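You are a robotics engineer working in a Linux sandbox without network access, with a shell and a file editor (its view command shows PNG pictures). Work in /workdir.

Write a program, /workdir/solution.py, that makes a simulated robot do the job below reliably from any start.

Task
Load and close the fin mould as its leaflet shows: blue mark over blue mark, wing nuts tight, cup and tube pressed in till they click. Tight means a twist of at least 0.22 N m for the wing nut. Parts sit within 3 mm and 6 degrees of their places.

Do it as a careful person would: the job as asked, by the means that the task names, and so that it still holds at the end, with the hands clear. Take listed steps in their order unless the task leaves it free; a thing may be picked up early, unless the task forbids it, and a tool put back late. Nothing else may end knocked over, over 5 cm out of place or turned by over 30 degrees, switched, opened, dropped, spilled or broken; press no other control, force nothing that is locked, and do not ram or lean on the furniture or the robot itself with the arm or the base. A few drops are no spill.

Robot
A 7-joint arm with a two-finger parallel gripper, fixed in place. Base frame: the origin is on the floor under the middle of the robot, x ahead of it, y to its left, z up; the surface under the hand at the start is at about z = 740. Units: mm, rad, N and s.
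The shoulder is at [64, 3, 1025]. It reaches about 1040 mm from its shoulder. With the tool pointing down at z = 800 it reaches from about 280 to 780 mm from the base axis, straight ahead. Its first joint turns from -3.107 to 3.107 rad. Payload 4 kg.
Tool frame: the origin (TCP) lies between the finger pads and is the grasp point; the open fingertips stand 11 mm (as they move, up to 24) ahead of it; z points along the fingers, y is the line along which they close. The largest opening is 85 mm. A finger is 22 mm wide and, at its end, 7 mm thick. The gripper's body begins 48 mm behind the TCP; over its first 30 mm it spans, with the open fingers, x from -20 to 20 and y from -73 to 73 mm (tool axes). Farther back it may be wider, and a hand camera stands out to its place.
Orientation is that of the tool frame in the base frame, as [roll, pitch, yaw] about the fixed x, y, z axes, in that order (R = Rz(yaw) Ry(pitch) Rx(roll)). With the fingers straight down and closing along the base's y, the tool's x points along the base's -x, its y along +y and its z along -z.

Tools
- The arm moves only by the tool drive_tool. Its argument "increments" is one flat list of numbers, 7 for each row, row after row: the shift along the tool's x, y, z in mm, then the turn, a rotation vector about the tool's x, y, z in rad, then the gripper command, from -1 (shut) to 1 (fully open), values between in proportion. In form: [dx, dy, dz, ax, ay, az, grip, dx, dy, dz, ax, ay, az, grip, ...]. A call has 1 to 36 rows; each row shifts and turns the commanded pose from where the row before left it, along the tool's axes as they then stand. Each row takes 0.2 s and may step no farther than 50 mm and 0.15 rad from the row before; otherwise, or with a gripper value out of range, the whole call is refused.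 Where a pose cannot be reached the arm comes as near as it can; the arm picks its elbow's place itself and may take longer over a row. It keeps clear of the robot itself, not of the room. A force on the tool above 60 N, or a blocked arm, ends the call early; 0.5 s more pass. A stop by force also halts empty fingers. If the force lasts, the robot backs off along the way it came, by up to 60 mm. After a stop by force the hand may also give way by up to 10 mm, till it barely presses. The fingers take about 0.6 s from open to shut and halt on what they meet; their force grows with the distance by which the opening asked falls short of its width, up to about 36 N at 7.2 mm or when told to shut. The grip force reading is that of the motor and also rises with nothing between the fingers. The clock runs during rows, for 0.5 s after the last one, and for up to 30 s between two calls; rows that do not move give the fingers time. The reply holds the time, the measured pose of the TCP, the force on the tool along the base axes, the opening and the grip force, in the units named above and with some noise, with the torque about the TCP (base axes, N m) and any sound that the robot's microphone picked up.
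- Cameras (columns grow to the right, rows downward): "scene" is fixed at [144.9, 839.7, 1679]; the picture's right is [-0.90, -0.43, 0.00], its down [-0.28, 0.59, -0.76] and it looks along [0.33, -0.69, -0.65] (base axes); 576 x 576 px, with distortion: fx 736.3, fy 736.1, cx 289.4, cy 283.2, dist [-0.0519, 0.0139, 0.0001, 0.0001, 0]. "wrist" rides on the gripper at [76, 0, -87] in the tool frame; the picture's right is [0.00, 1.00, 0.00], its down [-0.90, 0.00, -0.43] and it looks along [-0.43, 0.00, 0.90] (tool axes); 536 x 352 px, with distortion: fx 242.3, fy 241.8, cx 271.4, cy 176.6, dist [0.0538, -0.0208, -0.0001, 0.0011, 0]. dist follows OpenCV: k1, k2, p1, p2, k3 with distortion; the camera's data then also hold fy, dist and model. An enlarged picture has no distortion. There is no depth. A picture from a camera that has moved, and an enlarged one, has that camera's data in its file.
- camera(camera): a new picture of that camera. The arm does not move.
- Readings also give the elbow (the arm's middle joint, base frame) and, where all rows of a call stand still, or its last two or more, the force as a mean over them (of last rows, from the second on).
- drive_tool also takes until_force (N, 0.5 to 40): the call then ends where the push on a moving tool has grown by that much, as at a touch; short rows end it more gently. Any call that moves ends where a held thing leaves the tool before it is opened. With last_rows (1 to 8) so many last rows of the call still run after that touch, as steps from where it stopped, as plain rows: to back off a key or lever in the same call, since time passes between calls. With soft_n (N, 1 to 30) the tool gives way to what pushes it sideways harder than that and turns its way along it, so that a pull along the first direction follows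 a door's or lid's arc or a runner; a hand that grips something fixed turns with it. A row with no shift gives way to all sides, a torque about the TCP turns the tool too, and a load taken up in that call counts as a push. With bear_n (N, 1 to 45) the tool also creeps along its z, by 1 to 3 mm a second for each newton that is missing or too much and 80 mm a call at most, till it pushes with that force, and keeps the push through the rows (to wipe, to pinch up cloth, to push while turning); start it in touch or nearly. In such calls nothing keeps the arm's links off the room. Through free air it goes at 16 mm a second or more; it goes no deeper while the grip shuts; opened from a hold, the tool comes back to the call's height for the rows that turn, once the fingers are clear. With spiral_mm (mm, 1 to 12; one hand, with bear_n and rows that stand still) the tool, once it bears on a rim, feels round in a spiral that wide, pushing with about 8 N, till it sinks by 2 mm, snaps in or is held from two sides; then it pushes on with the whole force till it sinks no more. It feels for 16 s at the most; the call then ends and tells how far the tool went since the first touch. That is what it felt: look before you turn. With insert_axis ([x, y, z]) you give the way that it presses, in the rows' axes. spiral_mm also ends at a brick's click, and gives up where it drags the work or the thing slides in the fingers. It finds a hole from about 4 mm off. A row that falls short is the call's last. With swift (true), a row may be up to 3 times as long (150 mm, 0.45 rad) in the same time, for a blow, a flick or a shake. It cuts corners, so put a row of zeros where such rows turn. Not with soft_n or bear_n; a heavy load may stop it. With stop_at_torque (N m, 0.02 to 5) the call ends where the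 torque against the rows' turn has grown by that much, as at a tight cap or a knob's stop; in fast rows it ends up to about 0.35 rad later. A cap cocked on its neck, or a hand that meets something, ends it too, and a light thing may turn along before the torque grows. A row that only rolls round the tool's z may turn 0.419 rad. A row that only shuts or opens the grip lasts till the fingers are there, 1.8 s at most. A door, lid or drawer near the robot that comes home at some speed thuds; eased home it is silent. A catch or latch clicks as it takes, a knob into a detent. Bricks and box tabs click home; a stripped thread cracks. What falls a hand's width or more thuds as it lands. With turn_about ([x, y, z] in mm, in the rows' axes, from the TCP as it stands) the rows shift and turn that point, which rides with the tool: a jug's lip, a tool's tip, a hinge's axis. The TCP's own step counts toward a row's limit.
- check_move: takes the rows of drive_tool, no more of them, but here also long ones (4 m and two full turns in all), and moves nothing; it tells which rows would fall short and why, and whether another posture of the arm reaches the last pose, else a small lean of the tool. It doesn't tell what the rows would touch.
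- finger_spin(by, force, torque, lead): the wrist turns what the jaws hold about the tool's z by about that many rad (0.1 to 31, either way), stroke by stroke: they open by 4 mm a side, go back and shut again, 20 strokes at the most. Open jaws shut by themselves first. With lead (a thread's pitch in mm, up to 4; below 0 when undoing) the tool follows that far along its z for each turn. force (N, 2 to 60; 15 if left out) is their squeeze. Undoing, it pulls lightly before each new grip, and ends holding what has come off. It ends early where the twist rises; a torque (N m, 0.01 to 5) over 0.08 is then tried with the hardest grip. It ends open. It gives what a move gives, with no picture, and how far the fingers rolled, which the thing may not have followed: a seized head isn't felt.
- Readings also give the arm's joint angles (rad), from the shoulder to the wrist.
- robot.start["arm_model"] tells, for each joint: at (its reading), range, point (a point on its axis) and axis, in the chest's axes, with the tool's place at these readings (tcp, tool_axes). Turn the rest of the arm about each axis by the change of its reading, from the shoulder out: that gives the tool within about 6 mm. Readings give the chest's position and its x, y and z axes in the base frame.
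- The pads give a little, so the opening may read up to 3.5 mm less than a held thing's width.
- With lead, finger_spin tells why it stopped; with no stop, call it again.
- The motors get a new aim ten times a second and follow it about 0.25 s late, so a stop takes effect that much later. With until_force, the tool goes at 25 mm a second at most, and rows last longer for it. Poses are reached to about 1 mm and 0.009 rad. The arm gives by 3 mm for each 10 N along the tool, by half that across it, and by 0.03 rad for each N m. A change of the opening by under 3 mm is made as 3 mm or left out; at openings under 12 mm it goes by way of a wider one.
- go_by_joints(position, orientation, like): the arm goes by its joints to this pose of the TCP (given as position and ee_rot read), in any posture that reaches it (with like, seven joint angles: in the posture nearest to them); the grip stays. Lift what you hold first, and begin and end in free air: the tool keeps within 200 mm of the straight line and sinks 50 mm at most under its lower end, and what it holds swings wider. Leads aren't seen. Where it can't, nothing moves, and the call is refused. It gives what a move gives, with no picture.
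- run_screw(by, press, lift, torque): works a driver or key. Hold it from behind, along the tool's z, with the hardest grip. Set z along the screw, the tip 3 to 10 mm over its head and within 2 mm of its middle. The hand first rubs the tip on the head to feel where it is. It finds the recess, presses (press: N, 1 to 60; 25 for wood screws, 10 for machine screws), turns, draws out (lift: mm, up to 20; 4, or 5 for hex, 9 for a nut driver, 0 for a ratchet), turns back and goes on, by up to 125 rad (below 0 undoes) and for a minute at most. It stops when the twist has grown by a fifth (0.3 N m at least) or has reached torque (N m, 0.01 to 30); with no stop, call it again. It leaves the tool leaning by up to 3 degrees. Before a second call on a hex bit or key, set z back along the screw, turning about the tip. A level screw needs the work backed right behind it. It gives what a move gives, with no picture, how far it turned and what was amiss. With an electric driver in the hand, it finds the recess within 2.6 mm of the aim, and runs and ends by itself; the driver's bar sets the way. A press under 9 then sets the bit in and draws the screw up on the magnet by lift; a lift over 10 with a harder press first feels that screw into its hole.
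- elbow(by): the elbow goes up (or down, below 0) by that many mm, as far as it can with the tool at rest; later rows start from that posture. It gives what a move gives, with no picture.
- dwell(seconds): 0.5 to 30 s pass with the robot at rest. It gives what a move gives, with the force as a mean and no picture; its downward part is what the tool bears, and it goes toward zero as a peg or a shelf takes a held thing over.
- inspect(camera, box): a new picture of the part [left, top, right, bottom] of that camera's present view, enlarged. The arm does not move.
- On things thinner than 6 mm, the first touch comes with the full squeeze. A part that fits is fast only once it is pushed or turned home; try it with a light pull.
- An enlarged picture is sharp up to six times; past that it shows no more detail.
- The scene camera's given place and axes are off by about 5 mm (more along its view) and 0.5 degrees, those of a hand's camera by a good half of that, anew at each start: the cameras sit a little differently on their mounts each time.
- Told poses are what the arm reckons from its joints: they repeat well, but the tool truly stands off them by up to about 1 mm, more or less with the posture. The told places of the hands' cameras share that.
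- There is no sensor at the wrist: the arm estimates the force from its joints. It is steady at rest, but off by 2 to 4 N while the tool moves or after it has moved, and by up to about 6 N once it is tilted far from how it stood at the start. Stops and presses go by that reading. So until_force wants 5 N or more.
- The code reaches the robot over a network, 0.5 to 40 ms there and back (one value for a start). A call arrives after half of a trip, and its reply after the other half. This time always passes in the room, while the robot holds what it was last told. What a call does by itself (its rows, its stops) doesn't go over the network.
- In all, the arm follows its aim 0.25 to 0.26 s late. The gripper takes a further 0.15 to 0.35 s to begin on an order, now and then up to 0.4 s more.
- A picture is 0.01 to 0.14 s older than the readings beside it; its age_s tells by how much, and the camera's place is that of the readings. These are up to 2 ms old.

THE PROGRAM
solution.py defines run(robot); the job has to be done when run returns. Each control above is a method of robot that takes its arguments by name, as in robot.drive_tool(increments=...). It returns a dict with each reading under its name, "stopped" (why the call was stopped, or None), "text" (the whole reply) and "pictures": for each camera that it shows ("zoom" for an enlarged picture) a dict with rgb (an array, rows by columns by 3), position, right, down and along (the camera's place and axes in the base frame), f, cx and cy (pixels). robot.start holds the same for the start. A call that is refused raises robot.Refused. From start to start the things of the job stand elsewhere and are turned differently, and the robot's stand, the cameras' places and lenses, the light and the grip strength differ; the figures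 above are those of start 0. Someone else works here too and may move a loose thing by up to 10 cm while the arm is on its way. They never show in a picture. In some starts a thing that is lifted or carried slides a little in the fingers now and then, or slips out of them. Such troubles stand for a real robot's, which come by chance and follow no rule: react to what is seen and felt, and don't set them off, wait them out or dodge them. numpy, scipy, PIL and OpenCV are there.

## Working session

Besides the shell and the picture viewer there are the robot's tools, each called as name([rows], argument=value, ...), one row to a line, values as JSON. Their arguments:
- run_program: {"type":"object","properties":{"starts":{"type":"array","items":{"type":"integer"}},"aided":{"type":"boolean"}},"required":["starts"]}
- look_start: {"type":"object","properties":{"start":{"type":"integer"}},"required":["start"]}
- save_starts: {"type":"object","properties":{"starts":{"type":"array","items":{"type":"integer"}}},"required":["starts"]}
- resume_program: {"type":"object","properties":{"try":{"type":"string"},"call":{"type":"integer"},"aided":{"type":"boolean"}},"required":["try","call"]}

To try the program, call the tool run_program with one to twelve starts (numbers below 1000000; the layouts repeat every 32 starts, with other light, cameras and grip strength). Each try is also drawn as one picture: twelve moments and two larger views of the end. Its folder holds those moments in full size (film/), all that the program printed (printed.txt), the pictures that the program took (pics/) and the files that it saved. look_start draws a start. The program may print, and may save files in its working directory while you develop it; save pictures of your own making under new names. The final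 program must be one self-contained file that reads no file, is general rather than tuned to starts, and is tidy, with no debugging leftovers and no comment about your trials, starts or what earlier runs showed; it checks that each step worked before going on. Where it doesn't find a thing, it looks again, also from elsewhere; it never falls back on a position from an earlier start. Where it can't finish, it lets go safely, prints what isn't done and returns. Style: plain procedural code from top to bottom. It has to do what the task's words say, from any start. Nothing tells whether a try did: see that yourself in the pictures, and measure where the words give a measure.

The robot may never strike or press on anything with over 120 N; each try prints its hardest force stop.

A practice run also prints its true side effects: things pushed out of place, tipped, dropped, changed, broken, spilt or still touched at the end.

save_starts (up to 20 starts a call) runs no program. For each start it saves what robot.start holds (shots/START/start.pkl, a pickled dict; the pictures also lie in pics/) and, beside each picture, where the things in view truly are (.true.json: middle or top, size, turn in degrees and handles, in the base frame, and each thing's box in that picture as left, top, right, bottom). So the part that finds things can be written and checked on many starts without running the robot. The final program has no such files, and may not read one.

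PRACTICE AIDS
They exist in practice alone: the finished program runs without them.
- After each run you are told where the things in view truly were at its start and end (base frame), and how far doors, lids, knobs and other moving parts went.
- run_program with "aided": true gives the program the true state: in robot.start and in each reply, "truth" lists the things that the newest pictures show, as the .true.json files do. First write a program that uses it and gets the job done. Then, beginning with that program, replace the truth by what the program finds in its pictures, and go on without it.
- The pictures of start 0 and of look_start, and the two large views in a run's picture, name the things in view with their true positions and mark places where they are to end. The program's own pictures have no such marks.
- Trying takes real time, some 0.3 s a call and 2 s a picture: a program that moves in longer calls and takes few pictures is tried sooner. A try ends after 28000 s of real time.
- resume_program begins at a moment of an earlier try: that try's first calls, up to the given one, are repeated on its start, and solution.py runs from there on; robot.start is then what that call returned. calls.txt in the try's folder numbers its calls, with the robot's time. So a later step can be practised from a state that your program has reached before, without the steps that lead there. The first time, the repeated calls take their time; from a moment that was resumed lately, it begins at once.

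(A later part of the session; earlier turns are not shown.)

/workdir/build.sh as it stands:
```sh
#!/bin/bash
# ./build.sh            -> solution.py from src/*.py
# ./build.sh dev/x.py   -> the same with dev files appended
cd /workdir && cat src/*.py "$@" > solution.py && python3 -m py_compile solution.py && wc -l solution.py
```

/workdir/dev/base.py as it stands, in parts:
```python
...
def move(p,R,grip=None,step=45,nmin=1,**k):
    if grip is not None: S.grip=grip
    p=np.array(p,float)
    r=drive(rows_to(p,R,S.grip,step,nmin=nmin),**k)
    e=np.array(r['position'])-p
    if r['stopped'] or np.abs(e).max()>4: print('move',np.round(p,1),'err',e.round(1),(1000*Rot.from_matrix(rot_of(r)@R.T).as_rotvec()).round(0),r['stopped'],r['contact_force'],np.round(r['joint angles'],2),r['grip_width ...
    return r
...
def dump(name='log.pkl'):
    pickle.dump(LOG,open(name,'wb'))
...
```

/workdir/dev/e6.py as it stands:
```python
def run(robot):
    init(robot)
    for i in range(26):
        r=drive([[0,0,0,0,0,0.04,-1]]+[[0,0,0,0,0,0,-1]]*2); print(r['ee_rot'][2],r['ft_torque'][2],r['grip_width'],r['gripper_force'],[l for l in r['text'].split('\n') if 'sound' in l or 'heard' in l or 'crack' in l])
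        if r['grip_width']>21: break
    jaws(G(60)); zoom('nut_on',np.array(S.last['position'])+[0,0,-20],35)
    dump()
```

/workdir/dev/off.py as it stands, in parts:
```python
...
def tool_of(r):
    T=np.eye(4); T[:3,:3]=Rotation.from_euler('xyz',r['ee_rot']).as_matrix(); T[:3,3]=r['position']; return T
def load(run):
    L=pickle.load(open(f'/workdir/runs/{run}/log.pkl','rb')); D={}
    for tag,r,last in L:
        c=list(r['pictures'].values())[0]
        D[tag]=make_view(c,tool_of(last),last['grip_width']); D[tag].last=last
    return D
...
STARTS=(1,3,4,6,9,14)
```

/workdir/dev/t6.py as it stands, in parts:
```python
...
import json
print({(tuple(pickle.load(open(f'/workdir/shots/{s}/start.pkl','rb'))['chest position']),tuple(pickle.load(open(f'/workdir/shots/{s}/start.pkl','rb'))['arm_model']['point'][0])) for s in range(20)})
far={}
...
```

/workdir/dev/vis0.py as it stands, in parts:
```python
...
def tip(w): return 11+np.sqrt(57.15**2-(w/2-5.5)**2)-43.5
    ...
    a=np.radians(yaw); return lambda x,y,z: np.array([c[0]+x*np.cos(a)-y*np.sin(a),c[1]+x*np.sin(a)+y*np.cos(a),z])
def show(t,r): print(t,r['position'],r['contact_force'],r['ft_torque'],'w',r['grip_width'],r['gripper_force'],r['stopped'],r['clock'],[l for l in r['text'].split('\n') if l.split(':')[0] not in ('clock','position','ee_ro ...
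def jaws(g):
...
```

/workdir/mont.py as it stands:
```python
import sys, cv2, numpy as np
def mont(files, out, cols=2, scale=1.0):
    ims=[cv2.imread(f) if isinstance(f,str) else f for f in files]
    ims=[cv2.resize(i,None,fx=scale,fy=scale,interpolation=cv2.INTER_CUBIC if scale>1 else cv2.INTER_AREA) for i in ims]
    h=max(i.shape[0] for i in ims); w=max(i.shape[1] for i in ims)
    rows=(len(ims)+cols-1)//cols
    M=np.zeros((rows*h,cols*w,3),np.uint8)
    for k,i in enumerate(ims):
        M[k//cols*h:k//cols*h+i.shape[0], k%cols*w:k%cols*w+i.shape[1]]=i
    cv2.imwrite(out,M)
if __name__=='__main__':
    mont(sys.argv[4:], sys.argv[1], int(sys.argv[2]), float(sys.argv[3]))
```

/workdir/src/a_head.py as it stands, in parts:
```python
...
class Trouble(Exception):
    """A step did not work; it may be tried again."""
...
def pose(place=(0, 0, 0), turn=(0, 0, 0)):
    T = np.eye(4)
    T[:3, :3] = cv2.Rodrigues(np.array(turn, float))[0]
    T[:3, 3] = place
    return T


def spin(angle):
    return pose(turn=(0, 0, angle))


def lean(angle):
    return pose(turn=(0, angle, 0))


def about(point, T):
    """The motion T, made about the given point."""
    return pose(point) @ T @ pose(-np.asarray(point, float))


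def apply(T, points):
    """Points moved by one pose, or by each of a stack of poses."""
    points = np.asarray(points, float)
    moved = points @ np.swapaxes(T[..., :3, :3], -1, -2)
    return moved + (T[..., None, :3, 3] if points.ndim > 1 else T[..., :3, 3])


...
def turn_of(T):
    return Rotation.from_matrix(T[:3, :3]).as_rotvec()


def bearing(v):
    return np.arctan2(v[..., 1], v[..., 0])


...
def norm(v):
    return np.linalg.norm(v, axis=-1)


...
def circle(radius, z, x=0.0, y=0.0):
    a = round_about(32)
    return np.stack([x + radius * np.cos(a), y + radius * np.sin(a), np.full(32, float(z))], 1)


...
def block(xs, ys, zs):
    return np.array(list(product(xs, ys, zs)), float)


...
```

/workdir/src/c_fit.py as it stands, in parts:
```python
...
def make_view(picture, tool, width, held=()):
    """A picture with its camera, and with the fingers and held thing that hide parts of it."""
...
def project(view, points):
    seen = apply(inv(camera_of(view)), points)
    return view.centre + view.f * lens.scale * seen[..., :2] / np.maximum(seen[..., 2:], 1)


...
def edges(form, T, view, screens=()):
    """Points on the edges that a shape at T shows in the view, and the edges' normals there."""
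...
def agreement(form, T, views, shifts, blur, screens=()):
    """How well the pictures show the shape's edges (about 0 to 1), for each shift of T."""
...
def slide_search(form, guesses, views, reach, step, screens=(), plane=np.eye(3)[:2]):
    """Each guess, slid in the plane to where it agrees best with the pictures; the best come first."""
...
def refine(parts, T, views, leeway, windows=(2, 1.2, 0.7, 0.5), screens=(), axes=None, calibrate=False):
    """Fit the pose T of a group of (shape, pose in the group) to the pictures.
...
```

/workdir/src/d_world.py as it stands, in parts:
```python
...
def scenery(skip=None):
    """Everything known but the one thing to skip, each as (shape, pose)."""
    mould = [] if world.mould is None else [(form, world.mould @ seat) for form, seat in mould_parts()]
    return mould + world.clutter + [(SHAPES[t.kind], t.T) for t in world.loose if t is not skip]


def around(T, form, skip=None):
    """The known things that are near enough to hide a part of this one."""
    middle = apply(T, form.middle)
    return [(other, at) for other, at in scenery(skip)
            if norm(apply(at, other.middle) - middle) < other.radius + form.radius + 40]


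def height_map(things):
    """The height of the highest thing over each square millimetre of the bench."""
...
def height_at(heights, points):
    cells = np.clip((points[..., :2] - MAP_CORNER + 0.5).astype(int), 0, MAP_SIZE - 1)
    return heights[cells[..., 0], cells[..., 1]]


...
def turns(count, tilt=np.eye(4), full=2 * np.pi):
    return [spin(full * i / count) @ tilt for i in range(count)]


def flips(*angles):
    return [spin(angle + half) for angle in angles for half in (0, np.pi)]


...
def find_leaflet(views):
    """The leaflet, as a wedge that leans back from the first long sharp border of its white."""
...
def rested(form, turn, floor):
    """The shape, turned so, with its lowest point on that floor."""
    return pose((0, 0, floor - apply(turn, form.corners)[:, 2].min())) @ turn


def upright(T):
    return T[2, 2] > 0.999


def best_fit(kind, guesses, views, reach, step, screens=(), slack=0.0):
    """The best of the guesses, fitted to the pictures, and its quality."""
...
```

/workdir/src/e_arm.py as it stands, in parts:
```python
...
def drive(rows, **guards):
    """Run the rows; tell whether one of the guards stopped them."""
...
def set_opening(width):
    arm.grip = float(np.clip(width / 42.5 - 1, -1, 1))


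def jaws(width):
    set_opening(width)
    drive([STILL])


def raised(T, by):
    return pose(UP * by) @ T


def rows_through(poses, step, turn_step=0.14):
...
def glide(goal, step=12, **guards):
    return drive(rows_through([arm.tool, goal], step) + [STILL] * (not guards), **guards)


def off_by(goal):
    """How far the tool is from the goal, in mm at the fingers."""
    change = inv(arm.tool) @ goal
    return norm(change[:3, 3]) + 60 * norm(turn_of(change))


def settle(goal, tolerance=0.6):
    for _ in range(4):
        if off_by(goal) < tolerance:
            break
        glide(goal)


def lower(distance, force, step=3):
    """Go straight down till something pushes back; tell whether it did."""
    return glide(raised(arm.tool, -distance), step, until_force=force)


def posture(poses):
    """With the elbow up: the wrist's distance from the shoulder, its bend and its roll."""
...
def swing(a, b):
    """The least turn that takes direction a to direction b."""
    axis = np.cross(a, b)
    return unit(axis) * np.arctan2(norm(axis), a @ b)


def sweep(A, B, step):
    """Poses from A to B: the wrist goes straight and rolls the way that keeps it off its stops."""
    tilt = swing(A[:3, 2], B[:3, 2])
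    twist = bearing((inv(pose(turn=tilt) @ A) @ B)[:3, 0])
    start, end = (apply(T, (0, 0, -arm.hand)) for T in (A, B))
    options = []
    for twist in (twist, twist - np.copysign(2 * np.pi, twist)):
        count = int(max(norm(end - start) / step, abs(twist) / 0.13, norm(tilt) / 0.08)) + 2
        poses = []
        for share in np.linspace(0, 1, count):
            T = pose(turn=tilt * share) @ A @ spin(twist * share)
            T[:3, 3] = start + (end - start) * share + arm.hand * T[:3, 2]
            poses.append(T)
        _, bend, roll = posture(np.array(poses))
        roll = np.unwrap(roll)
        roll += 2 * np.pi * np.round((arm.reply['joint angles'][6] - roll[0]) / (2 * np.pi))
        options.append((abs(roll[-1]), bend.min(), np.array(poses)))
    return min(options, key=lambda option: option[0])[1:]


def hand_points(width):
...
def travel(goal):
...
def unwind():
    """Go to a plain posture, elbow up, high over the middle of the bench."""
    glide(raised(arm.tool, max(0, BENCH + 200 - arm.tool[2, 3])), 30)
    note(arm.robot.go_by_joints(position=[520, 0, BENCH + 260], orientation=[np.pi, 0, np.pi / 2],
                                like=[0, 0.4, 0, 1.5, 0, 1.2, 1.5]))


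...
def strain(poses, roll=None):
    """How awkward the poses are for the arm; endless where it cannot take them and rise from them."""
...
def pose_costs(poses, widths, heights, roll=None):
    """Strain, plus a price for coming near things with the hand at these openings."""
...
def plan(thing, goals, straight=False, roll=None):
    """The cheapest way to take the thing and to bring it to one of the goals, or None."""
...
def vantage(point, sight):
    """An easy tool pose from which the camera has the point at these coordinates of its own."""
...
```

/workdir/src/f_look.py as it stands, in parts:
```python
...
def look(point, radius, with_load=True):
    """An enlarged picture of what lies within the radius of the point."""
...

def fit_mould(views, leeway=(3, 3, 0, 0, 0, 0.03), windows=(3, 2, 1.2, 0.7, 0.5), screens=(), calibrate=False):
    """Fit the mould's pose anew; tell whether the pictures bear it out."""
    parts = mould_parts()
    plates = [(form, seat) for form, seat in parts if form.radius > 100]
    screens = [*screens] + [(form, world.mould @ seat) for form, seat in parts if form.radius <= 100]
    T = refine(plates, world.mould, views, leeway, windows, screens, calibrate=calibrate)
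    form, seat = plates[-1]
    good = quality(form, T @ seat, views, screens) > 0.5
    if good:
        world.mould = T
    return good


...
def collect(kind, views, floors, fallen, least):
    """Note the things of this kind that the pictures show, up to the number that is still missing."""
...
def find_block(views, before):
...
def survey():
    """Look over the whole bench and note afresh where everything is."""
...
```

```bash
cd /workdir && cat > src/g_job.py <<'E'


# ---------------------------------------------------------------- taking and putting down

def recheck(thing, views, reach):
    """Fit a loose thing to fresh pictures; it may have been moved."""
    form = SHAPES[thing.kind]
    screens = around(thing.T, form, thing)
    _, T = best_fit(thing.kind, [thing.T], views, reach, 0.75, screens)
    if min(quality(form, T, [view], screens) for view in views) < 0.35:
        raise Trouble(f'the {thing.kind} is not where it was')
    thing.T = T


def examine(thing):
    """Measure a thing from two sides, and give the pictures."""
    form = SHAPES[thing.kind]
    middle = apply(thing.T, form.middle)
    set_opening(85)
    views = []
    for side in (-55, 55):
        travel(vantage(middle, (side, -35, 175 + form.radius / 2)))
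        views.append(look(middle, form.radius + 14))
    recheck(thing, views, 6)
    return views


def measure_load(leeway, reach=0.0):
    """Fit the held part's pose in the fingers; with a reach, it may have slid or turned there."""
    form = SHAPES[arm.held.kind]
    T = arm.tool @ arm.held.T
    view = look(apply(T, form.middle), min(form.radius + 10, 100), with_load=False)
    guesses = [T]
    if reach:
        pads = apply(arm.tool, (0, 0, tip(arm.width) - 6))
        swung = [about(pads, pose(turn=arm.tool[:3, 1] * angle)) @ T for angle in np.arange(-0.6, 0.61, 0.06)]
        guesses += slide_search(form, swung, [view], reach, 1.0, plane=arm.tool[:3, (0, 2)].T)[:2]
    fits = [refine([(form, np.eye(4))], guess, [view], leeway, axes=arm.tool) for guess in guesses]
    scores = [quality(form, fit, [view]) + 0.06 * (i == 0) for i, fit in enumerate(fits)]
    if max(scores) < 0.35:
        raise Trouble(f'the {arm.held.kind} is not seen in the fingers')
    arm.held.T = inv(arm.tool) @ fits[np.argmax(scores)]


def take(thing, way, views):
    form = SHAPES[thing.kind]
    thing.T = way.start
    fingertips = apply(thing.T @ way.grip, (0, 0, tip(way.width)))
    hover = apply(thing.T, form.corners)[:, 2].max() + 18 - fingertips[2]
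    set_opening(way.opening)
    travel(raised(thing.T @ way.grip, hover))
    recheck(thing, [*views, look(apply(thing.T, form.middle), min(form.radius + 14, 110))], 1.5 if views else 6)
    grip = thing.T @ way.grip
    settle(raised(grip, hover), 1.0)
    for force in (7, 12):
        if not lower(arm.tool[2, 3] - grip[2, 3], force, 5):
            break
    if arm.tool[2, 3] > grip[2, 3] + 2.5:
        raise Trouble(f'something is in the way of the fingers at the {thing.kind}')
    settle(grip)
    jaws(0)
    if abs(arm.width - way.width) > 3:
        jaws(way.opening)
        raise Trouble(f'the fingers did not close on the {thing.kind}')
    world.loose = [other for other in world.loose if other is not thing]
    in_hand = inv(arm.tool) @ thing.T
    aside = apply(in_hand @ way.grip, (0, 0, tip(way.width)))[1]
    arm.held = Bag(kind=thing.kind, width=arm.width, home=thing.T, T=pose((0, -aside, 0)) @ in_hand)
    measure_load((0.4, 0.5, 0.1, 0.005, 0.005, 0.03))


def let_go():
    """Open the fingers a little and draw them off; give the pose in which the part was left."""
    T, arm.held = arm.tool @ arm.held.T, None
    jaws(arm.width + 8)
    glide(raised(arm.tool, 30))
    return T


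def put_down(goal):
    kind = arm.held.kind
    travel(raised(goal @ inv(arm.held.T), 14))
    measure_load(SLID, 8)
    settle(raised(goal @ inv(arm.held.T), 10), 1.0)
    lower(12, 6)
    world.loose.append(Bag(kind=kind, T=let_go()))


def handy_places(thing):
    """Poses on free bench, at an easy reach, from which the thing is easily taken to the mould."""
    form = SHAPES[thing.kind]
    room = cv2.distanceTransform((height_map(scenery(thing)) <= BENCH).astype(np.uint8), cv2.DIST_L2, 5)
    spots = block(np.arange(430, 640, 15), np.arange(-260, 260, 15), [BENCH])
    worth = np.minimum(height_at(room, spots), form.radius + 75) - 0.03 * norm(spots - thing.T[:3, 3])
    spot = spots[worth.argmax()]
    if thing.kind == 'cup':
        across = bearing(spot - arm.shoulder) + np.pi / 2
        ways = [turn @ lean(np.pi / 2) @ own for turn in flips(across - 0.3, across + 0.3) for own in turns(24)]
    else:
        ways = turns(24)
    poses = [rested(form, way, BENCH) for way in ways]
    return np.array([pose((spot - apply(T, form.middle)) * (1, 1, 0)) @ T for T in poses])


def fetch(step):
    """Take a part for this step, first moving it to a handier place if need be; give its goal."""
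    for _ in range(3):
        things = [thing for thing in world.loose if thing.kind == step.kind]
        if not things:
            raise Trouble(f'no {step.kind} is to be seen')
        thing = min(things, key=lambda thing: (not upright(thing.T), -norm(thing.T[:2, 3] - world.mould[:2, 3])))
        views = [] if upright(thing.T) else examine(thing)
        goals = world.mould @ step.seat @ np.array(turns(1 if step.kind in ('core', 'top') else 24))
        way = plan(thing, goals, True, 2.0) if step.kind == 'nut' else plan(thing, goals)
        if not way and step.kind == 'dowel':
            way = plan(thing, raised(goals, 6))
        if way and way.cost < 5:
            take(thing, way, views)
            return inv(world.mould) @ way.goal
        other_way = plan(thing, handy_places(thing))
        if not (way or other_way):
            raise Trouble(f'no way to take the {step.kind}')
        take(thing, other_way or way, views)
        if not other_way:
            return inv(world.mould) @ way.goal
        put_down(other_way.goal)
    raise Trouble(f'no way to bring the {step.kind} to the mould')


# ---------------------------------------------------------------- the steps of the job

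SLID = (0.7, 0.5, 2.0, 0.02, 0.1, 0.03)    # how far a held part may be off, along and about the tool's axes
LEAD = 1.25 / (2 * np.pi)


def step_at(kind, place, z, depth):
    """depth is the way from the part's first touch down to its seat."""
    return Bag(kind=kind, seat=pose((*place, z)), depth=depth, begun=False)


def leaflet_steps():
    return ([step_at('dowel', hole, FACE - 16, 16) for hole in DOWEL_HOLES]
            + [step_at('bush', pin, FLOOR, 14) for pin in PINS]
            + [step_at('core', np.mean(PINS, 0), FLOOR, 17), step_at('top', (0, 0), FACE, 26)]
            + [step_at('nut', stud, LID, 8) for stud in STUDS]
            + [step_at('cup', CUP_HOLE, LID - 8, 8), step_at('tube', VENT, LID - 8, 8)])


def over_seat(step, height):
    """The tool pose that has the held part so high over its seat, with the least turn of the hand."""
    goal = world.mould @ step.seat
    if step.kind not in ('core', 'top'):
        part = arm.tool @ arm.held.T
        goal[:3, :3] = (pose(turn=swing(part[:3, 2], UP)) @ part)[:3, :3]
    return raised(goal, height) @ inv(arm.held.T)


def way_left(step):
    return (arm.tool @ arm.held.T)[2, 3] - BENCH - step.seat[2, 3]


def check_mould(point, radius):
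    if not fit_mould([look(point, radius)]):
        raise Trouble('the mould is not where it was')


def aim(step):
    """Bring the held part just over its seat, going by pictures of both."""
    for _ in range(3):
        measure_load(SLID, 8)
        if step.kind != 'top':
            check_mould(apply(world.mould, step.seat[:3, 3] * (1, 1, 0) + UP * FACE), 75)
        goal = over_seat(step, step.depth + 10)
        if not np.isfinite(strain(goal)) or step.kind == 'nut' and goal[2, 2] > -0.997:
            raise Trouble(f'the {step.kind} has turned in the fingers')
        if off_by(goal) < 2.5:
            break
        travel(goal)
    settle(over_seat(step, step.depth + 3), 0.45)


def sink(step, feel):
    """Lower the held part into its seat; tell whether it has entered."""
    for force in (6, 11):
        if way_left(step) > 2.2:
            lower(way_left(step) + 0.7, force)
    if feel and way_left(step) > step.depth - 4.5:
        drive([STILL] * 2, bear_n=8, spiral_mm=4, insert_axis=[float(v) for v in -arm.tool[2, :3]])
    return way_left(step) < step.depth - 4.5


def start_thread(step):
    """Set the held nut on its stud and turn it; tell by a light pull whether the thread has caught."""
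    lower(8, 6, 2)
    stud = (world.mould @ step.seat)[:3, 3]
    angles = np.linspace(0, arm.reply['joint angles'][6] + 2.4, 40)
    poses = [about(stud, spin(-angle)) @ raised(arm.tool, -1.8 - LEAD * angle) for angle in angles]
    drive(rows_through([arm.tool, *poses], 3), stop_at_torque=0.6)
    drive(rows_through([arm.tool, raised(arm.tool, 1.8)], 3))
    before = arm.tool
    caught = glide(raised(before, 6), 2, until_force=7) and arm.tool[2, 3] < before[2, 3] + 3
    if not caught:
        travel(about(stud, spin(angles[-1])) @ raised(before, 10))
    return caught


def insert(step, goal):
    hover = raised(world.mould @ goal, step.depth + 10) @ inv(arm.held.T)
    if step.kind == 'top':
        aside = [pose(world.mould[:3, 1] * side + UP * 25) @ hover for side in (-125, 125)]
        travel(min(aside, key=lambda T: strain(T) + norm(T[:3, 3] - arm.tool[:3, 3]) / 500))
        check_mould(world.mould[:3, 3], 200)
        hover = over_seat(step, step.depth + 10)
    travel(hover)
    for attempt in range(3):
        aim(step)
        step.begun, arm.clicked = True, False
        if start_thread(step) if step.kind == 'nut' else sink(step, attempt > 0):
            let_go()
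            return
        glide(over_seat(step, step.depth + 10), 5)
    raise Trouble(f'the {step.kind} does not go in')


def find_in_seat(step):
    """The pose of the part that stands in or over this seat, or None."""
    form = SHAPES[step.kind]
    head = apply(step.seat, form.middle * (1, 1, 2))
    set_opening(85)
    travel(vantage(apply(world.mould, head), (0, 20, 175 + form.radius / 2)))
    wide, close = (look(apply(world.mould, head), radius) for radius in (form.radius + 60, form.radius + 12))
    if step.kind != 'top' and not fit_mould([wide], screens=[(form, world.mould @ step.seat)]):
        raise Trouble('the mould is not where it was')
    screens = around(world.mould @ step.seat, form)
    ways = turns(18, full=np.pi) if step.kind == 'nut' else turns(1)
    guesses = [raised(world.mould @ step.seat @ way, z) for way in ways for z in np.arange(0, step.depth + 1, 1.5)]
    T = max(guesses, key=lambda T: agreement(form, T, [close], np.zeros((1, 3)), 0.8, screens)[0])
    T = refine([(form, np.eye(4))], T, [close], (0.15, 0.15, 2, 0.01, 0.01, 0.1), screens=screens)
    return T if quality(form, T, [close], screens) > 0.35 else None


def press(step, T, force):
    """Push the part down with the fingertips."""
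    form = SHAPES[step.kind]
    width = 23 if step.kind == 'cup' else 0
    head = apply(T, form.middle * (0.6, 0, 2))
    poses = np.array([pose(head) @ turn @ DOWN @ pose((0, 0, -tip(width))) for turn in turns(24)])
    goal = poses[np.minimum(pose_costs(poses, [width], height_map(scenery())), 100 + strain(poses)).argmin()]
    jaws(width)
    travel(raised(goal, 25))
    settle(raised(goal, 6))
    lower(10 + T[2, 3] - BENCH - step.seat[2, 3] + 0.3 * force, force, 2)
    glide(raised(goal, 25))


def twist_felt():
    """Turn on in small steps while the nut resists; give the twist that it bears in the end."""
    for count in range(14):
        drive([[0, 0, 0, 0, 0, 0.04], STILL, STILL])
        twist = arm.reply['ft_torque'][2]
        if twist > 0.6 or count > 5 and twist < 0.2:
            break
    return twist


def tighten(step, T):
    """Turn the nut down by half turns; tell whether it ended tight."""
    lowest = BENCH + step.seat[2, 3]
    foot = max(T[2, 3], lowest)
    centre = (world.mould @ step.seat)[:3, 3]

    def grip_at(heading):
        return pose((*centre[:2], max(foot, lowest) + 5.5 + tip(15))) @ spin(heading) @ DOWN

    heading = min(bearing(T[:3, 0]) + np.array([0, np.pi]), key=lambda h: abs(posture(grip_at(h))[2] - 0.4))
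    set_opening(56)
    travel(raised(grip_at(heading), 25))
    glide(grip_at(heading), 6)
    tight = False
    for _ in range(20):
        settle(grip_at(heading), 1.0)
        jaws(0)
        if not 12 < arm.width < 19:
            break
        first = arm.reply['joint angles'][6]
        while not tight and arm.reply['joint angles'][6] > -1.7:
            angle = arm.reply['joint angles'][6] + 1.9
            count = int(angle / (0.26 if foot > lowest + 1.2 else 0.13)) + 1
            row = [0, 0, LEAD * angle / count * (foot > lowest), 0, 0, angle / count]
            if not drive([row] * count, stop_at_torque=0.4):
                break
            tight = twist_felt() > 0.42
        foot -= LEAD * (first - arm.reply['joint angles'][6])
        heading = bearing(arm.tool[:3, 0]) + np.pi
        if tight:
            break
        jaws(56)
        drive([[0, 0, 0, 0, 0, -np.pi / 8]] * 8)
    jaws(56)
    glide(raised(arm.tool, 30))
    return tight


def do_step(step):
    T = find_in_seat(step) if step.begun else None
    if T is None:
        insert(step, fetch(step))
        T = find_in_seat(step)
    fast = step.kind not in ('nut', 'cup', 'tube') or step.kind != 'nut' and arm.clicked
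    for _ in range(3):
        if T is None:
            raise Trouble(f'the {step.kind} is not in its seat')
        if fast and T[2, 3] < BENCH + step.seat[2, 3] + 2:
            step.seat = step.seat @ spin(bearing((inv(world.mould) @ T)[:3, 0]) * (step.kind == 'nut'))
            world.done.append(step)
            return
        if step.kind == 'nut':
            fast = tighten(step, T)
        else:
            press(step, T, 38 if step.kind in ('cup', 'tube') else 14)
            fast = fast or arm.clicked
        T = find_in_seat(step)
    raise Trouble(f'the {step.kind} does not go home')


# ---------------------------------------------------------------- the whole job

def begin(robot):
    arm.robot, arm.held, arm.clicked = robot, None, False
    note(robot.start)
    set_opening(arm.width)
    joints = np.array(robot.start['arm_model']['point'])
    arm.shoulder = np.array(robot.start['chest position']) + (*joints[0, :2], joints[1, 2])
    arm.upper, arm.fore = norm(joints[3] - joints[1]), norm(joints[5] - joints[3])
    arm.hand = norm(robot.start['arm_model']['tcp'] - joints[5])
    picture = robot.camera(camera='wrist')['pictures']['wrist']
    view = make_view(picture, arm.tool, arm.width)
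    lens.nominal, lens.f, lens.centre, lens.size = inv(arm.tool) @ view.told, view.f, view.centre, view.size
    lens.mount, lens.scale = np.eye(4), 1.0
    world.mould, world.calibrated = None, False
    world.done, world.loose, world.clutter, world.mirages = [], [], [], []


def clear_hand():
    """Put back what is held and rise from the bench."""
    try:
        if arm.held:
            put_down(arm.held.home)
    except Trouble as trouble:
        print('While putting back:', trouble)
        if arm.held:
            lower(arm.tool[2, 3] - BENCH, 6)
            let_go()
    glide(raised(arm.tool, max(0, BENCH + 130 - arm.tool[2, 3])), 15)


def run(robot):
    begin(robot)
    steps = leaflet_steps()
    lost, setbacks = True, 0
    while len(world.done) < len(steps) and setbacks < 6:
        step = steps[len(world.done)]
        try:
            if lost:
                clear_hand()
                unwind()
                survey()
                lost = False
            do_step(step)
            setbacks = 0
            print(f'The {step.kind} is in place.')
        except (Trouble, robot.Refused) as trouble:
            print(f'At the {step.kind}:', trouble)
            lost, setbacks = True, setbacks + 1
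    clear_hand()
    left = [step.kind for step in steps[len(world.done):]]
    print('Not done: ' + ', '.join(left) if left else 'The mould is loaded and closed.')
E
cat > dev/trace.py <<'E'


# ================================================================ DEV TRACE (not part of the final program)
import pickle, time, traceback, builtins
np.set_printoptions(suppress=True, linewidth=220, precision=2)
_depth = [0]; _views = []; _shots = [0]
def _say(*a): builtins.print(f"{arm.reply['clock']:6.1f}" + '  ' * _depth[0], *a)
print = _say
def _short(v):
    if isinstance(v, np.ndarray) and v.shape == (4, 4):
        return f"[{v[0,3]:.1f},{v[1,3]:.1f},{v[2,3]:.1f} h{np.degrees(bearing(v[:3,0])):.0f} t{np.degrees(np.arccos(min(1,abs(v[2,2])))):.1f}]"
    if isinstance(v, Bag):
        if hasattr(v, 'cost'): return f"way(c{v.cost:.2f} w{v.width} o{v.opening} pick{_short(v.start@v.grip)} place{_short(v.goal@v.grip)})"
        return getattr(v, 'kind', 'bag') + (_short(v.T) if hasattr(v, 'T') else '')
    if isinstance(v, (float, np.floating)): return f'{v:.2f}'
    if isinstance(v, (list, tuple, np.ndarray)): return '..'
    return str(v)
def _wrap(name, after=None):
    f = globals()[name]
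    def g(*a, **k):
        head = name + '(' + ','.join(_short(x) for x in a) + ')'
        _depth[0] += 1
        try: r = f(*a, **k)
        finally: _depth[0] -= 1
        _say(head, '->', _short(r), after(r, *a) if after else '')
        return r
    globals()[name] = g
def _state(*a):
    r = arm.reply
    return f"{_short(arm.tool)} F{r['contact_force']} Tz{r['ft_torque'][2]} w{arm.width} q{np.round(r['joint angles'],1)[[2,5,6]]}" + (' CLICK' if arm.clicked else '')
_quality = quality; _lastq = [None]; _qs = []
def quality(form, T, views, screens=()):
    q = _quality(form, T, views, screens); _lastq[0] = (form, T, views, screens, q); _qs.append(q); return q
def _overlay(tag, form=None, T=None):
    f, t, views, screens, q = _lastq[0]
    form, T = form or f, t if T is None else T
    v = views[-1]; im = np.ascontiguousarray(v.rgb[:, :, ::-1]).astype(np.uint8)
    P, N = edges(form, T, v, screens)
    for u in project(v, P) if len(P) else []: cv2.circle(im, (int(u[0] * 16), int(u[1] * 16)), 12, (0, 255, 0), -1, cv2.LINE_AA, 4)
    q = _quality(form, T, [v], screens); _shots[0] += 1
    cv2.putText(im, f"{_shots[0]} {tag} t{arm.reply['clock']:.0f} q{q:.2f}", (4, 16), 0, .55, (255, 255, 0), 1, cv2.LINE_AA)
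    cv2.imwrite(f'o{_shots[0]:03d}_{tag}.jpg', im)
    return f'q{q:.2f} n{len(P)} #{_shots[0]}'
def _failing(name):
    f = globals()[name]
    def g(*a, **k):
        try: return f(*a, **k)
        except Trouble:
            _say(name, 'FAILED', _overlay(name + '_failed')); raise
    globals()[name] = g
_failing('recheck'); _failing('measure_load')
_wrap('recheck', lambda r, t, *a: _overlay('recheck'))
_wrap('measure_load', lambda r, *a: f"{arm.held.T[:3,3]} z{arm.held.T[:3,2]} x{arm.held.T[:3,0]} w{arm.width} " + _overlay('load', None, arm.tool @ arm.held.T))
_wrap('fit_mould', lambda r, *a: _short(world.mould) + ' ' + _overlay('mould'))
_wrap('find_in_seat', lambda r, s: (f'dz {r[2,3]-BENCH-s.seat[2,3]:.1f} ' if r is not None else '') + _overlay('seat'))
_wrap('calibrate', lambda *a: f'{lens.mount[:3,3]} {np.degrees(turn_of(lens.mount))} {lens.scale:.4f}')
_wrap('survey', lambda *a: ' '.join(_short(t) for t in world.loose) + ' leaflet ' + ' '.join(_short(T) for f, T in world.clutter))
_wrap('plan'); _wrap('put_down')
_wrap('lower', lambda *a: _state())
_wrap('sink', lambda r, s, *a: f'left {way_left(s):.1f}')
for _n in ('start_thread', 'twist_felt', 'tighten', 'press', 'take'): _wrap(_n, _state)
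_note = note
def note(reply):
    _note(reply)
    odd = [l for l in reply['text'].splitlines() if l.split(':')[0] not in ('clock', 'position', 'ee_rot', 'contact_force', 'ft_torque', 'grip_width', 'gripper_force', 'joint angles', 'elbow', 'chest position', 'chest axes', 'mean force', "joints allow a turn about the tool's z of") and 'as much as was asked' not in l and reply['clock'] > 0]
    if odd: _say('!!', ' | '.join(odd)[:200], _state())
_scan = scan; _scans = []
def scan():
    views = _scan()
    _scans.append([dict(rgb=v.rgb.astype(np.uint8), told=v.told, f=v.f, centre=v.centre, tool=v.screens[0][1]) for v in views])
    pickle.dump((_scans, lens.mount, lens.scale), open('scans.pkl', 'wb'))
    return views
_run = run
def run(robot):
    try: _run(robot)
    except Exception: builtins.print(traceback.format_exc())
    pickle.dump((_scans, lens.mount, lens.scale), open('scans.pkl', 'wb'))
E
./build.sh dev/trace.py
cd dev && cat > t8.py <<'E'
from off import *
cal=pickle.load(open('cal.pkl','rb'))
from types import SimpleNamespace
st=pickle.load(open('/workdir/shots/0/start.pkl','rb'))
class R:
    start=st
    def camera(self,camera): return st
begin(R()); print(arm.shoulder,arm.upper,arm.fore,arm.hand,lens.nominal,len(hand_points(20)))
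def sh(v): return f"[{v[0,3]:.0f},{v[1,3]:.0f},{v[2,3]:.0f} h{np.degrees(bearing(v[:3,0])):.0f} t{np.degrees(np.arccos(min(1,abs(v[2,2])))):.0f} cam{v[2,0]:.1f}]"
for s in STARTS:
    D=load(f'012_start{s}'); lens.mount,lens.scale,world.mould=cal[s]
    sv=[v for t,v in D.items() if t.startswith('sv')]
    world.loose=[]; world.done=[]; world.clutter=find_leaflet(sv)
    for k in list(LOOKS)[1:]: collect(k,sv,[BENCH+10*(k=='tube')],False,.44)
    find_block(sv,[]); print('START',s,[t.kind for t in world.loose])
    for step in leaflet_steps():
        th=[t for t in world.loose if t.kind==step.kind]
        if th:
            th=th[0]; t=time.time()
            goals = world.mould @ step.seat @ np.array(turns(1 if step.kind in ('core', 'top') else 24))
            way = plan(th, goals, True, 2.0) if step.kind == 'nut' else plan(th, goals)
            print('  ',step.kind,way and (round(float(way.cost),2),way.opening,sh(way.start@way.grip),sh(way.goal@way.grip)),round(time.time()-t,1))
            if not way or step.kind=='cup':
                way=plan(th,handy_places(th)); print('      reloc',way and (round(float(way.cost),2),way.opening,sh(way.start@way.grip),sh(way.goal@way.grip)))
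                if way:
                    th.T=way.goal; way = plan(th, goals, True, 2.0) if step.kind == 'nut' else plan(th, goals); print('      then',way and (round(float(way.cost),2),way.opening,sh(way.start@way.grip),sh(way.goal@way.grip)))
            world.loose=[t for t in world.loose if t is not th]
        world.done.append(step)
E
python3 t8.py
```

```text
1371 solution.py
[  59.8   -0.1 1024.9] 420.78990006890615 314.4197671902961 309.50093699373514 [[  0.002  -0.903  -0.43   76.497]
 [  1.      0.001   0.002  -1.013]
 [ -0.001  -0.43    0.903 -86.898]
 [  0.      0.      0.      1.   ]] 1156
START 1 ['top', 'core', 'cup', 'tube', 'nut', 'nut', 'bush', 'bush', 'dowel', 'dowel', 'block']
   dowel (0.34, 24, '[427,29,782 h95 t0 cam0.0]', '[713,47,800 h86 t0 cam0.0]') 1.8
   dowel (0.19, 24, '[509,-37,782 h74 t0 cam0.0]', '[543,106,800 h101 t0 cam0.0]') 2.1
   bush (1.6, 28, '[460,23,774 h90 t0 cam-0.0]', '[681,83,800 h86 t0 cam0.0]') 1.3
   bush (1.65, 28, '[434,-21,774 h82 t0 cam0.0]', '[689,108,800 h86 t0 cam0.0]') 1.2
   core (0.54, 70, '[443,-178,770 h32 t0 cam0.0]', '[658,105,795 h-19 t0 cam-0.0]') 0.4
   top (0.29, 32, '[616,407,789 h57 t0 cam-0.0]', '[638,111,823 h-19 t0 cam-0.0]') 0.2
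   nut (1.5, 29, '[585,-84,769 h91 t0 cam-0.0]', '[732,87,821 h116 t0 cam0.0]') 0.3
   nut (1.47, 29, '[562,-166,769 h26 t0 cam0.0]', '[554,149,821 h131 t0 cam0.0]') 0.3
   cup None 0.2
      reloc (0.23, 45.6, '[654,-310,768 h90 t1 cam-0.0]', '[546,-264,768 h45 t0 cam-0.0]')
      then (4.17, 45.6, '[535,-274,764 h45 t60 cam0.9]', '[682,104,824 h161 t30 cam-0.5]')
   tube (0.26, 27, '[708,-176,803 h61 t0 cam0.0]', '[587,115,837 h-19 t0 cam-0.0]') 4.5
START 3 ['top', 'core', 'cup', 'tube', 'nut', 'nut', 'bush', 'bush', 'dowel', 'dowel', 'block']
   dowel (0.33, 24, '[427,-137,782 h57 t0 cam0.0]', '[528,161,800 h134 t0 cam0.0]') 1.7
   dowel (0.2, 24, '[618,-44,782 h77 t0 cam0.0]', '[525,-19,800 h44 t0 cam0.0]') 2.0
   bush (1.59, 28, '[436,-183,774 h63 t0 cam-0.0]', '[504,118,800 h44 t0 cam0.0]') 1.3
   bush (1.52, 28, '[628,137,774 h99 t0 cam-0.0]', '[478,119,800 h29 t0 cam0.0]') 1.4
   core (1.53, 70, '[349,-104,771 h91 t8 cam0.1]', '[490,96,797 h89 t8 cam0.1]') 0.4
   top (0.3, 32, '[425,399,789 h-35 t0 cam0.0]', '[491,70,823 h89 t0 cam0.0]') 0.3
   nut None 0.1
      reloc (1.31, 29, '[350,-2,770 h27 t8 cam-0.1]', '[428,-262,770 h45 t8 cam-0.1]')
      then (1.47, 29, '[430,-260,769 h45 t0 cam0.0]', '[484,166,821 h134 t0 cam0.0]')
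   nut (1.64, 29, '[467,-97,769 h-9 t0 cam0.0]', '[481,-22,821 h119 t0 cam0.0]') 0.2
   cup (2.7, 45.6, '[524,-226,768 h-67 t45 cam-0.7]', '[484,134,822 h-91 t45 cam0.7]') 0.3
      reloc (0.27, 45.6, '[520,-215,768 h-68 t1 cam0.0]', '[494,-180,768 h50 t0 cam0.0]')
      then (2.67, 45.6, '[502,-171,768 h50 t45 cam-0.7]', '[484,134,822 h-91 t45 cam0.7]')
   tube (0.19, 27, '[618,-208,803 h62 t0 cam0.0]', '[503,19,837 h89 t0 cam0.0]') 4.5
START 4 ['top', 'core', 'cup', 'tube', 'nut', 'nut', 'bush', 'bush', 'dowel', 'dowel', 'block']
   dowel (0.26, 24, '[520,-139,782 h70 t0 cam0.0]', '[454,0,800 h41 t0 cam0.0]') 1.9
   dowel (0.25, 24, '[620,238,782 h107 t0 cam0.0]', '[420,177,800 h56 t0 cam0.0]') 1.8
   bush (1.61, 28, '[465,-65,774 h79 t0 cam-0.0]', '[469,47,800 h56 t0 cam0.0]') 1.2
   bush (1.51, 28, '[628,144,774 h96 t0 cam-0.0]', '[495,52,800 h41 t0 cam0.0]') 1.4
   core (0.46, 70, '[435,-239,770 h-15 t0 cam0.0]', '[477,77,795 h101 t0 cam0.0]') 0.4
   top (0.32, 32, '[556,407,789 h102 t0 cam-0.0]', '[472,98,823 h-79 t0 cam-0.0]') 0.2
   nut (1.48, 29, '[632,93,769 h34 t0 cam0.0]', '[498,5,821 h116 t0 cam0.0]') 0.2
   nut (1.51, 29, '[579,-215,769 h21 t0 cam0.0]', '[463,189,821 h146 t0 cam0.0]') 0.3
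   cup None 0.1
      reloc (2.63, 45.6, '[639,2,775 h8 t21 cam-0.2]', '[520,-120,773 h92 t15 cam-0.3]')
      then (4.51, 45.6, '[519,-111,770 h-88 t30 cam0.5]', '[492,34,818 h-79 t60 cam-0.9]')
   tube (0.19, 27, '[655,-147,803 h66 t0 cam0.0]', '[450,144,837 h101 t0 cam0.0]') 4.4
START 6 ['top', 'cup', 'tube', 'nut', 'nut', 'bush', 'bush', 'dowel', 'dowel', 'block']
   dowel (0.19, 24, '[545,-86,782 h67 t0 cam0.0]', '[476,154,800 h104 t0 cam0.0]') 2.1
   dowel (0.19, 24, '[647,-151,782 h70 t0 cam0.0]', '[650,106,800 h89 t0 cam0.0]') 2.0
   bush (1.49, 28, '[492,-361,774 h44 t0 cam0.0]', '[511,119,800 h104 t0 cam0.0]') 1.4
   bush (1.49, 28, '[502,-327,774 h45 t0 cam-0.0]', '[504,94,800 h89 t0 cam0.0]') 1.6
   top (0.61, 32, '[514,346,789 h12 t0 cam0.0]', '[555,95,823 h164 t0 cam-0.0]') 0.2
   nut (1.52, 29, '[629,-338,769 h87 t0 cam0.0]', '[461,113,821 h134 t0 cam-0.0]') 0.3
   nut None 0.1
      reloc (1.08, 29, '[803,-19,770 h2 t7 cam0.1]', '[596,-93,770 h60 t8 cam0.1]')
      then (1.46, 29, '[595,-95,769 h60 t0 cam0.0]', '[642,62,821 h119 t0 cam0.0]')
   cup None 0.1
      reloc None
   tube (0.3, 27, '[739,-223,803 h24 t7 cam0.1]', '[605,93,837 h14 t8 cam0.1]') 3.9
START 9 ['top', 'core', 'cup', 'tube', 'nut', 'nut', 'bush', 'bush', 'dowel', 'dowel', 'block']
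   dowel (0.19, 24, '[458,-263,782 h46 t0 cam0.0]', '[696,21,800 h78 t0 cam0.0]') 2.8
   dowel (0.19, 24, '[501,-204,782 h54 t0 cam0.0]', '[517,13,800 h78 t0 cam0.0]') 2.6
   bush (1.49, 28, '[566,-121,774 h72 t0 cam0.0]', '[652,43,800 h93 t0 cam0.0]') 1.9
   bush (1.59, 28, '[442,-137,774 h68 t0 cam0.0]', '[651,69,800 h93 t0 cam0.0]') 1.5
   core (0.49, 70, '[415,-386,770 h-59 t0 cam0.0]', '[624,55,795 h3 t0 cam-0.0]') 0.4
   top (2.71, 32, '[442,248,787 h-158 t30 cam-0.5]', '[609,53,821 h3 t30 cam-0.5]') 0.2
   nut (1.46, 29, '[582,-199,769 h72 t0 cam-0.0]', '[699,65,821 h123 t0 cam0.0]') 0.3
   nut (1.53, 29, '[510,-348,769 h-87 t0 cam-0.0]', '[511,57,821 h123 t0 cam0.0]') 0.3
   cup None 0.2
      reloc (0.23, 45.6, '[713,-143,766 h-7 t1 cam-0.0]', '[622,-145,768 h59 t0 cam-0.0]')
      then None
   tube (0.23, 27, '[609,-361,803 h49 t0 cam0.0]', '[554,37,837 h3 t0 cam-0.0]') 5.3
START 14 ['top', 'core', 'cup', 'tube', 'nut', 'nut', 'bush', 'bush', 'dowel', 'dowel', 'block']
   dowel (0.19, 24, '[403,-297,782 h45 t0 cam-0.0]', '[596,149,800 h117 t0 cam0.0]') 2.4
   dowel (0.26, 24, '[559,-113,787 h66 t0 cam0.0]', '[540,-22,805 h87 t0 cam0.0]') 2.2
   bush (2.66, 28, '[344,-130,776 h101 t7 cam0.1]', '[563,120,801 h57 t8 cam0.1]') 1.0
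   bush (1.53, 28, '[459,-304,774 h50 t0 cam0.0]', '[535,123,800 h132 t0 cam0.0]') 1.7
   core (2.05, 70, '[343,-54,772 h-78 t15 cam-0.3]', '[538,90,798 h72 t15 cam-0.3]') 0.5
   top (0.43, 32, '[479,359,789 h52 t0 cam-0.0]', '[533,73,823 h-108 t0 cam-0.0]') 0.2
   nut (1.48, 29, '[496,-208,769 h1 t0 cam-0.0]', '[556,166,821 h132 t0 cam0.0]') 0.3
   nut (1.6, 29, '[459,-100,769 h27 t0 cam0.0]', '[497,-12,821 h117 t0 cam0.0]') 0.4
   cup (3.24, 45.6, '[569,-308,768 h-119 t50 cam-0.8]', '[546,137,820 h-108 t52 cam0.8]') 0.4
      reloc (0.27, 45.6, '[574,-300,769 h58 t12 cam0.2]', '[470,-264,768 h41 t0 cam-0.0]')
      then (2.69, 45.6, '[462,-272,768 h-139 t45 cam-0.7]', '[546,136,822 h-108 t45 cam0.7]')
   tube (0.19, 27, '[605,-197,803 h64 t0 cam0.0]', '[530,21,837 h72 t0 cam0.0]') 5.2
```

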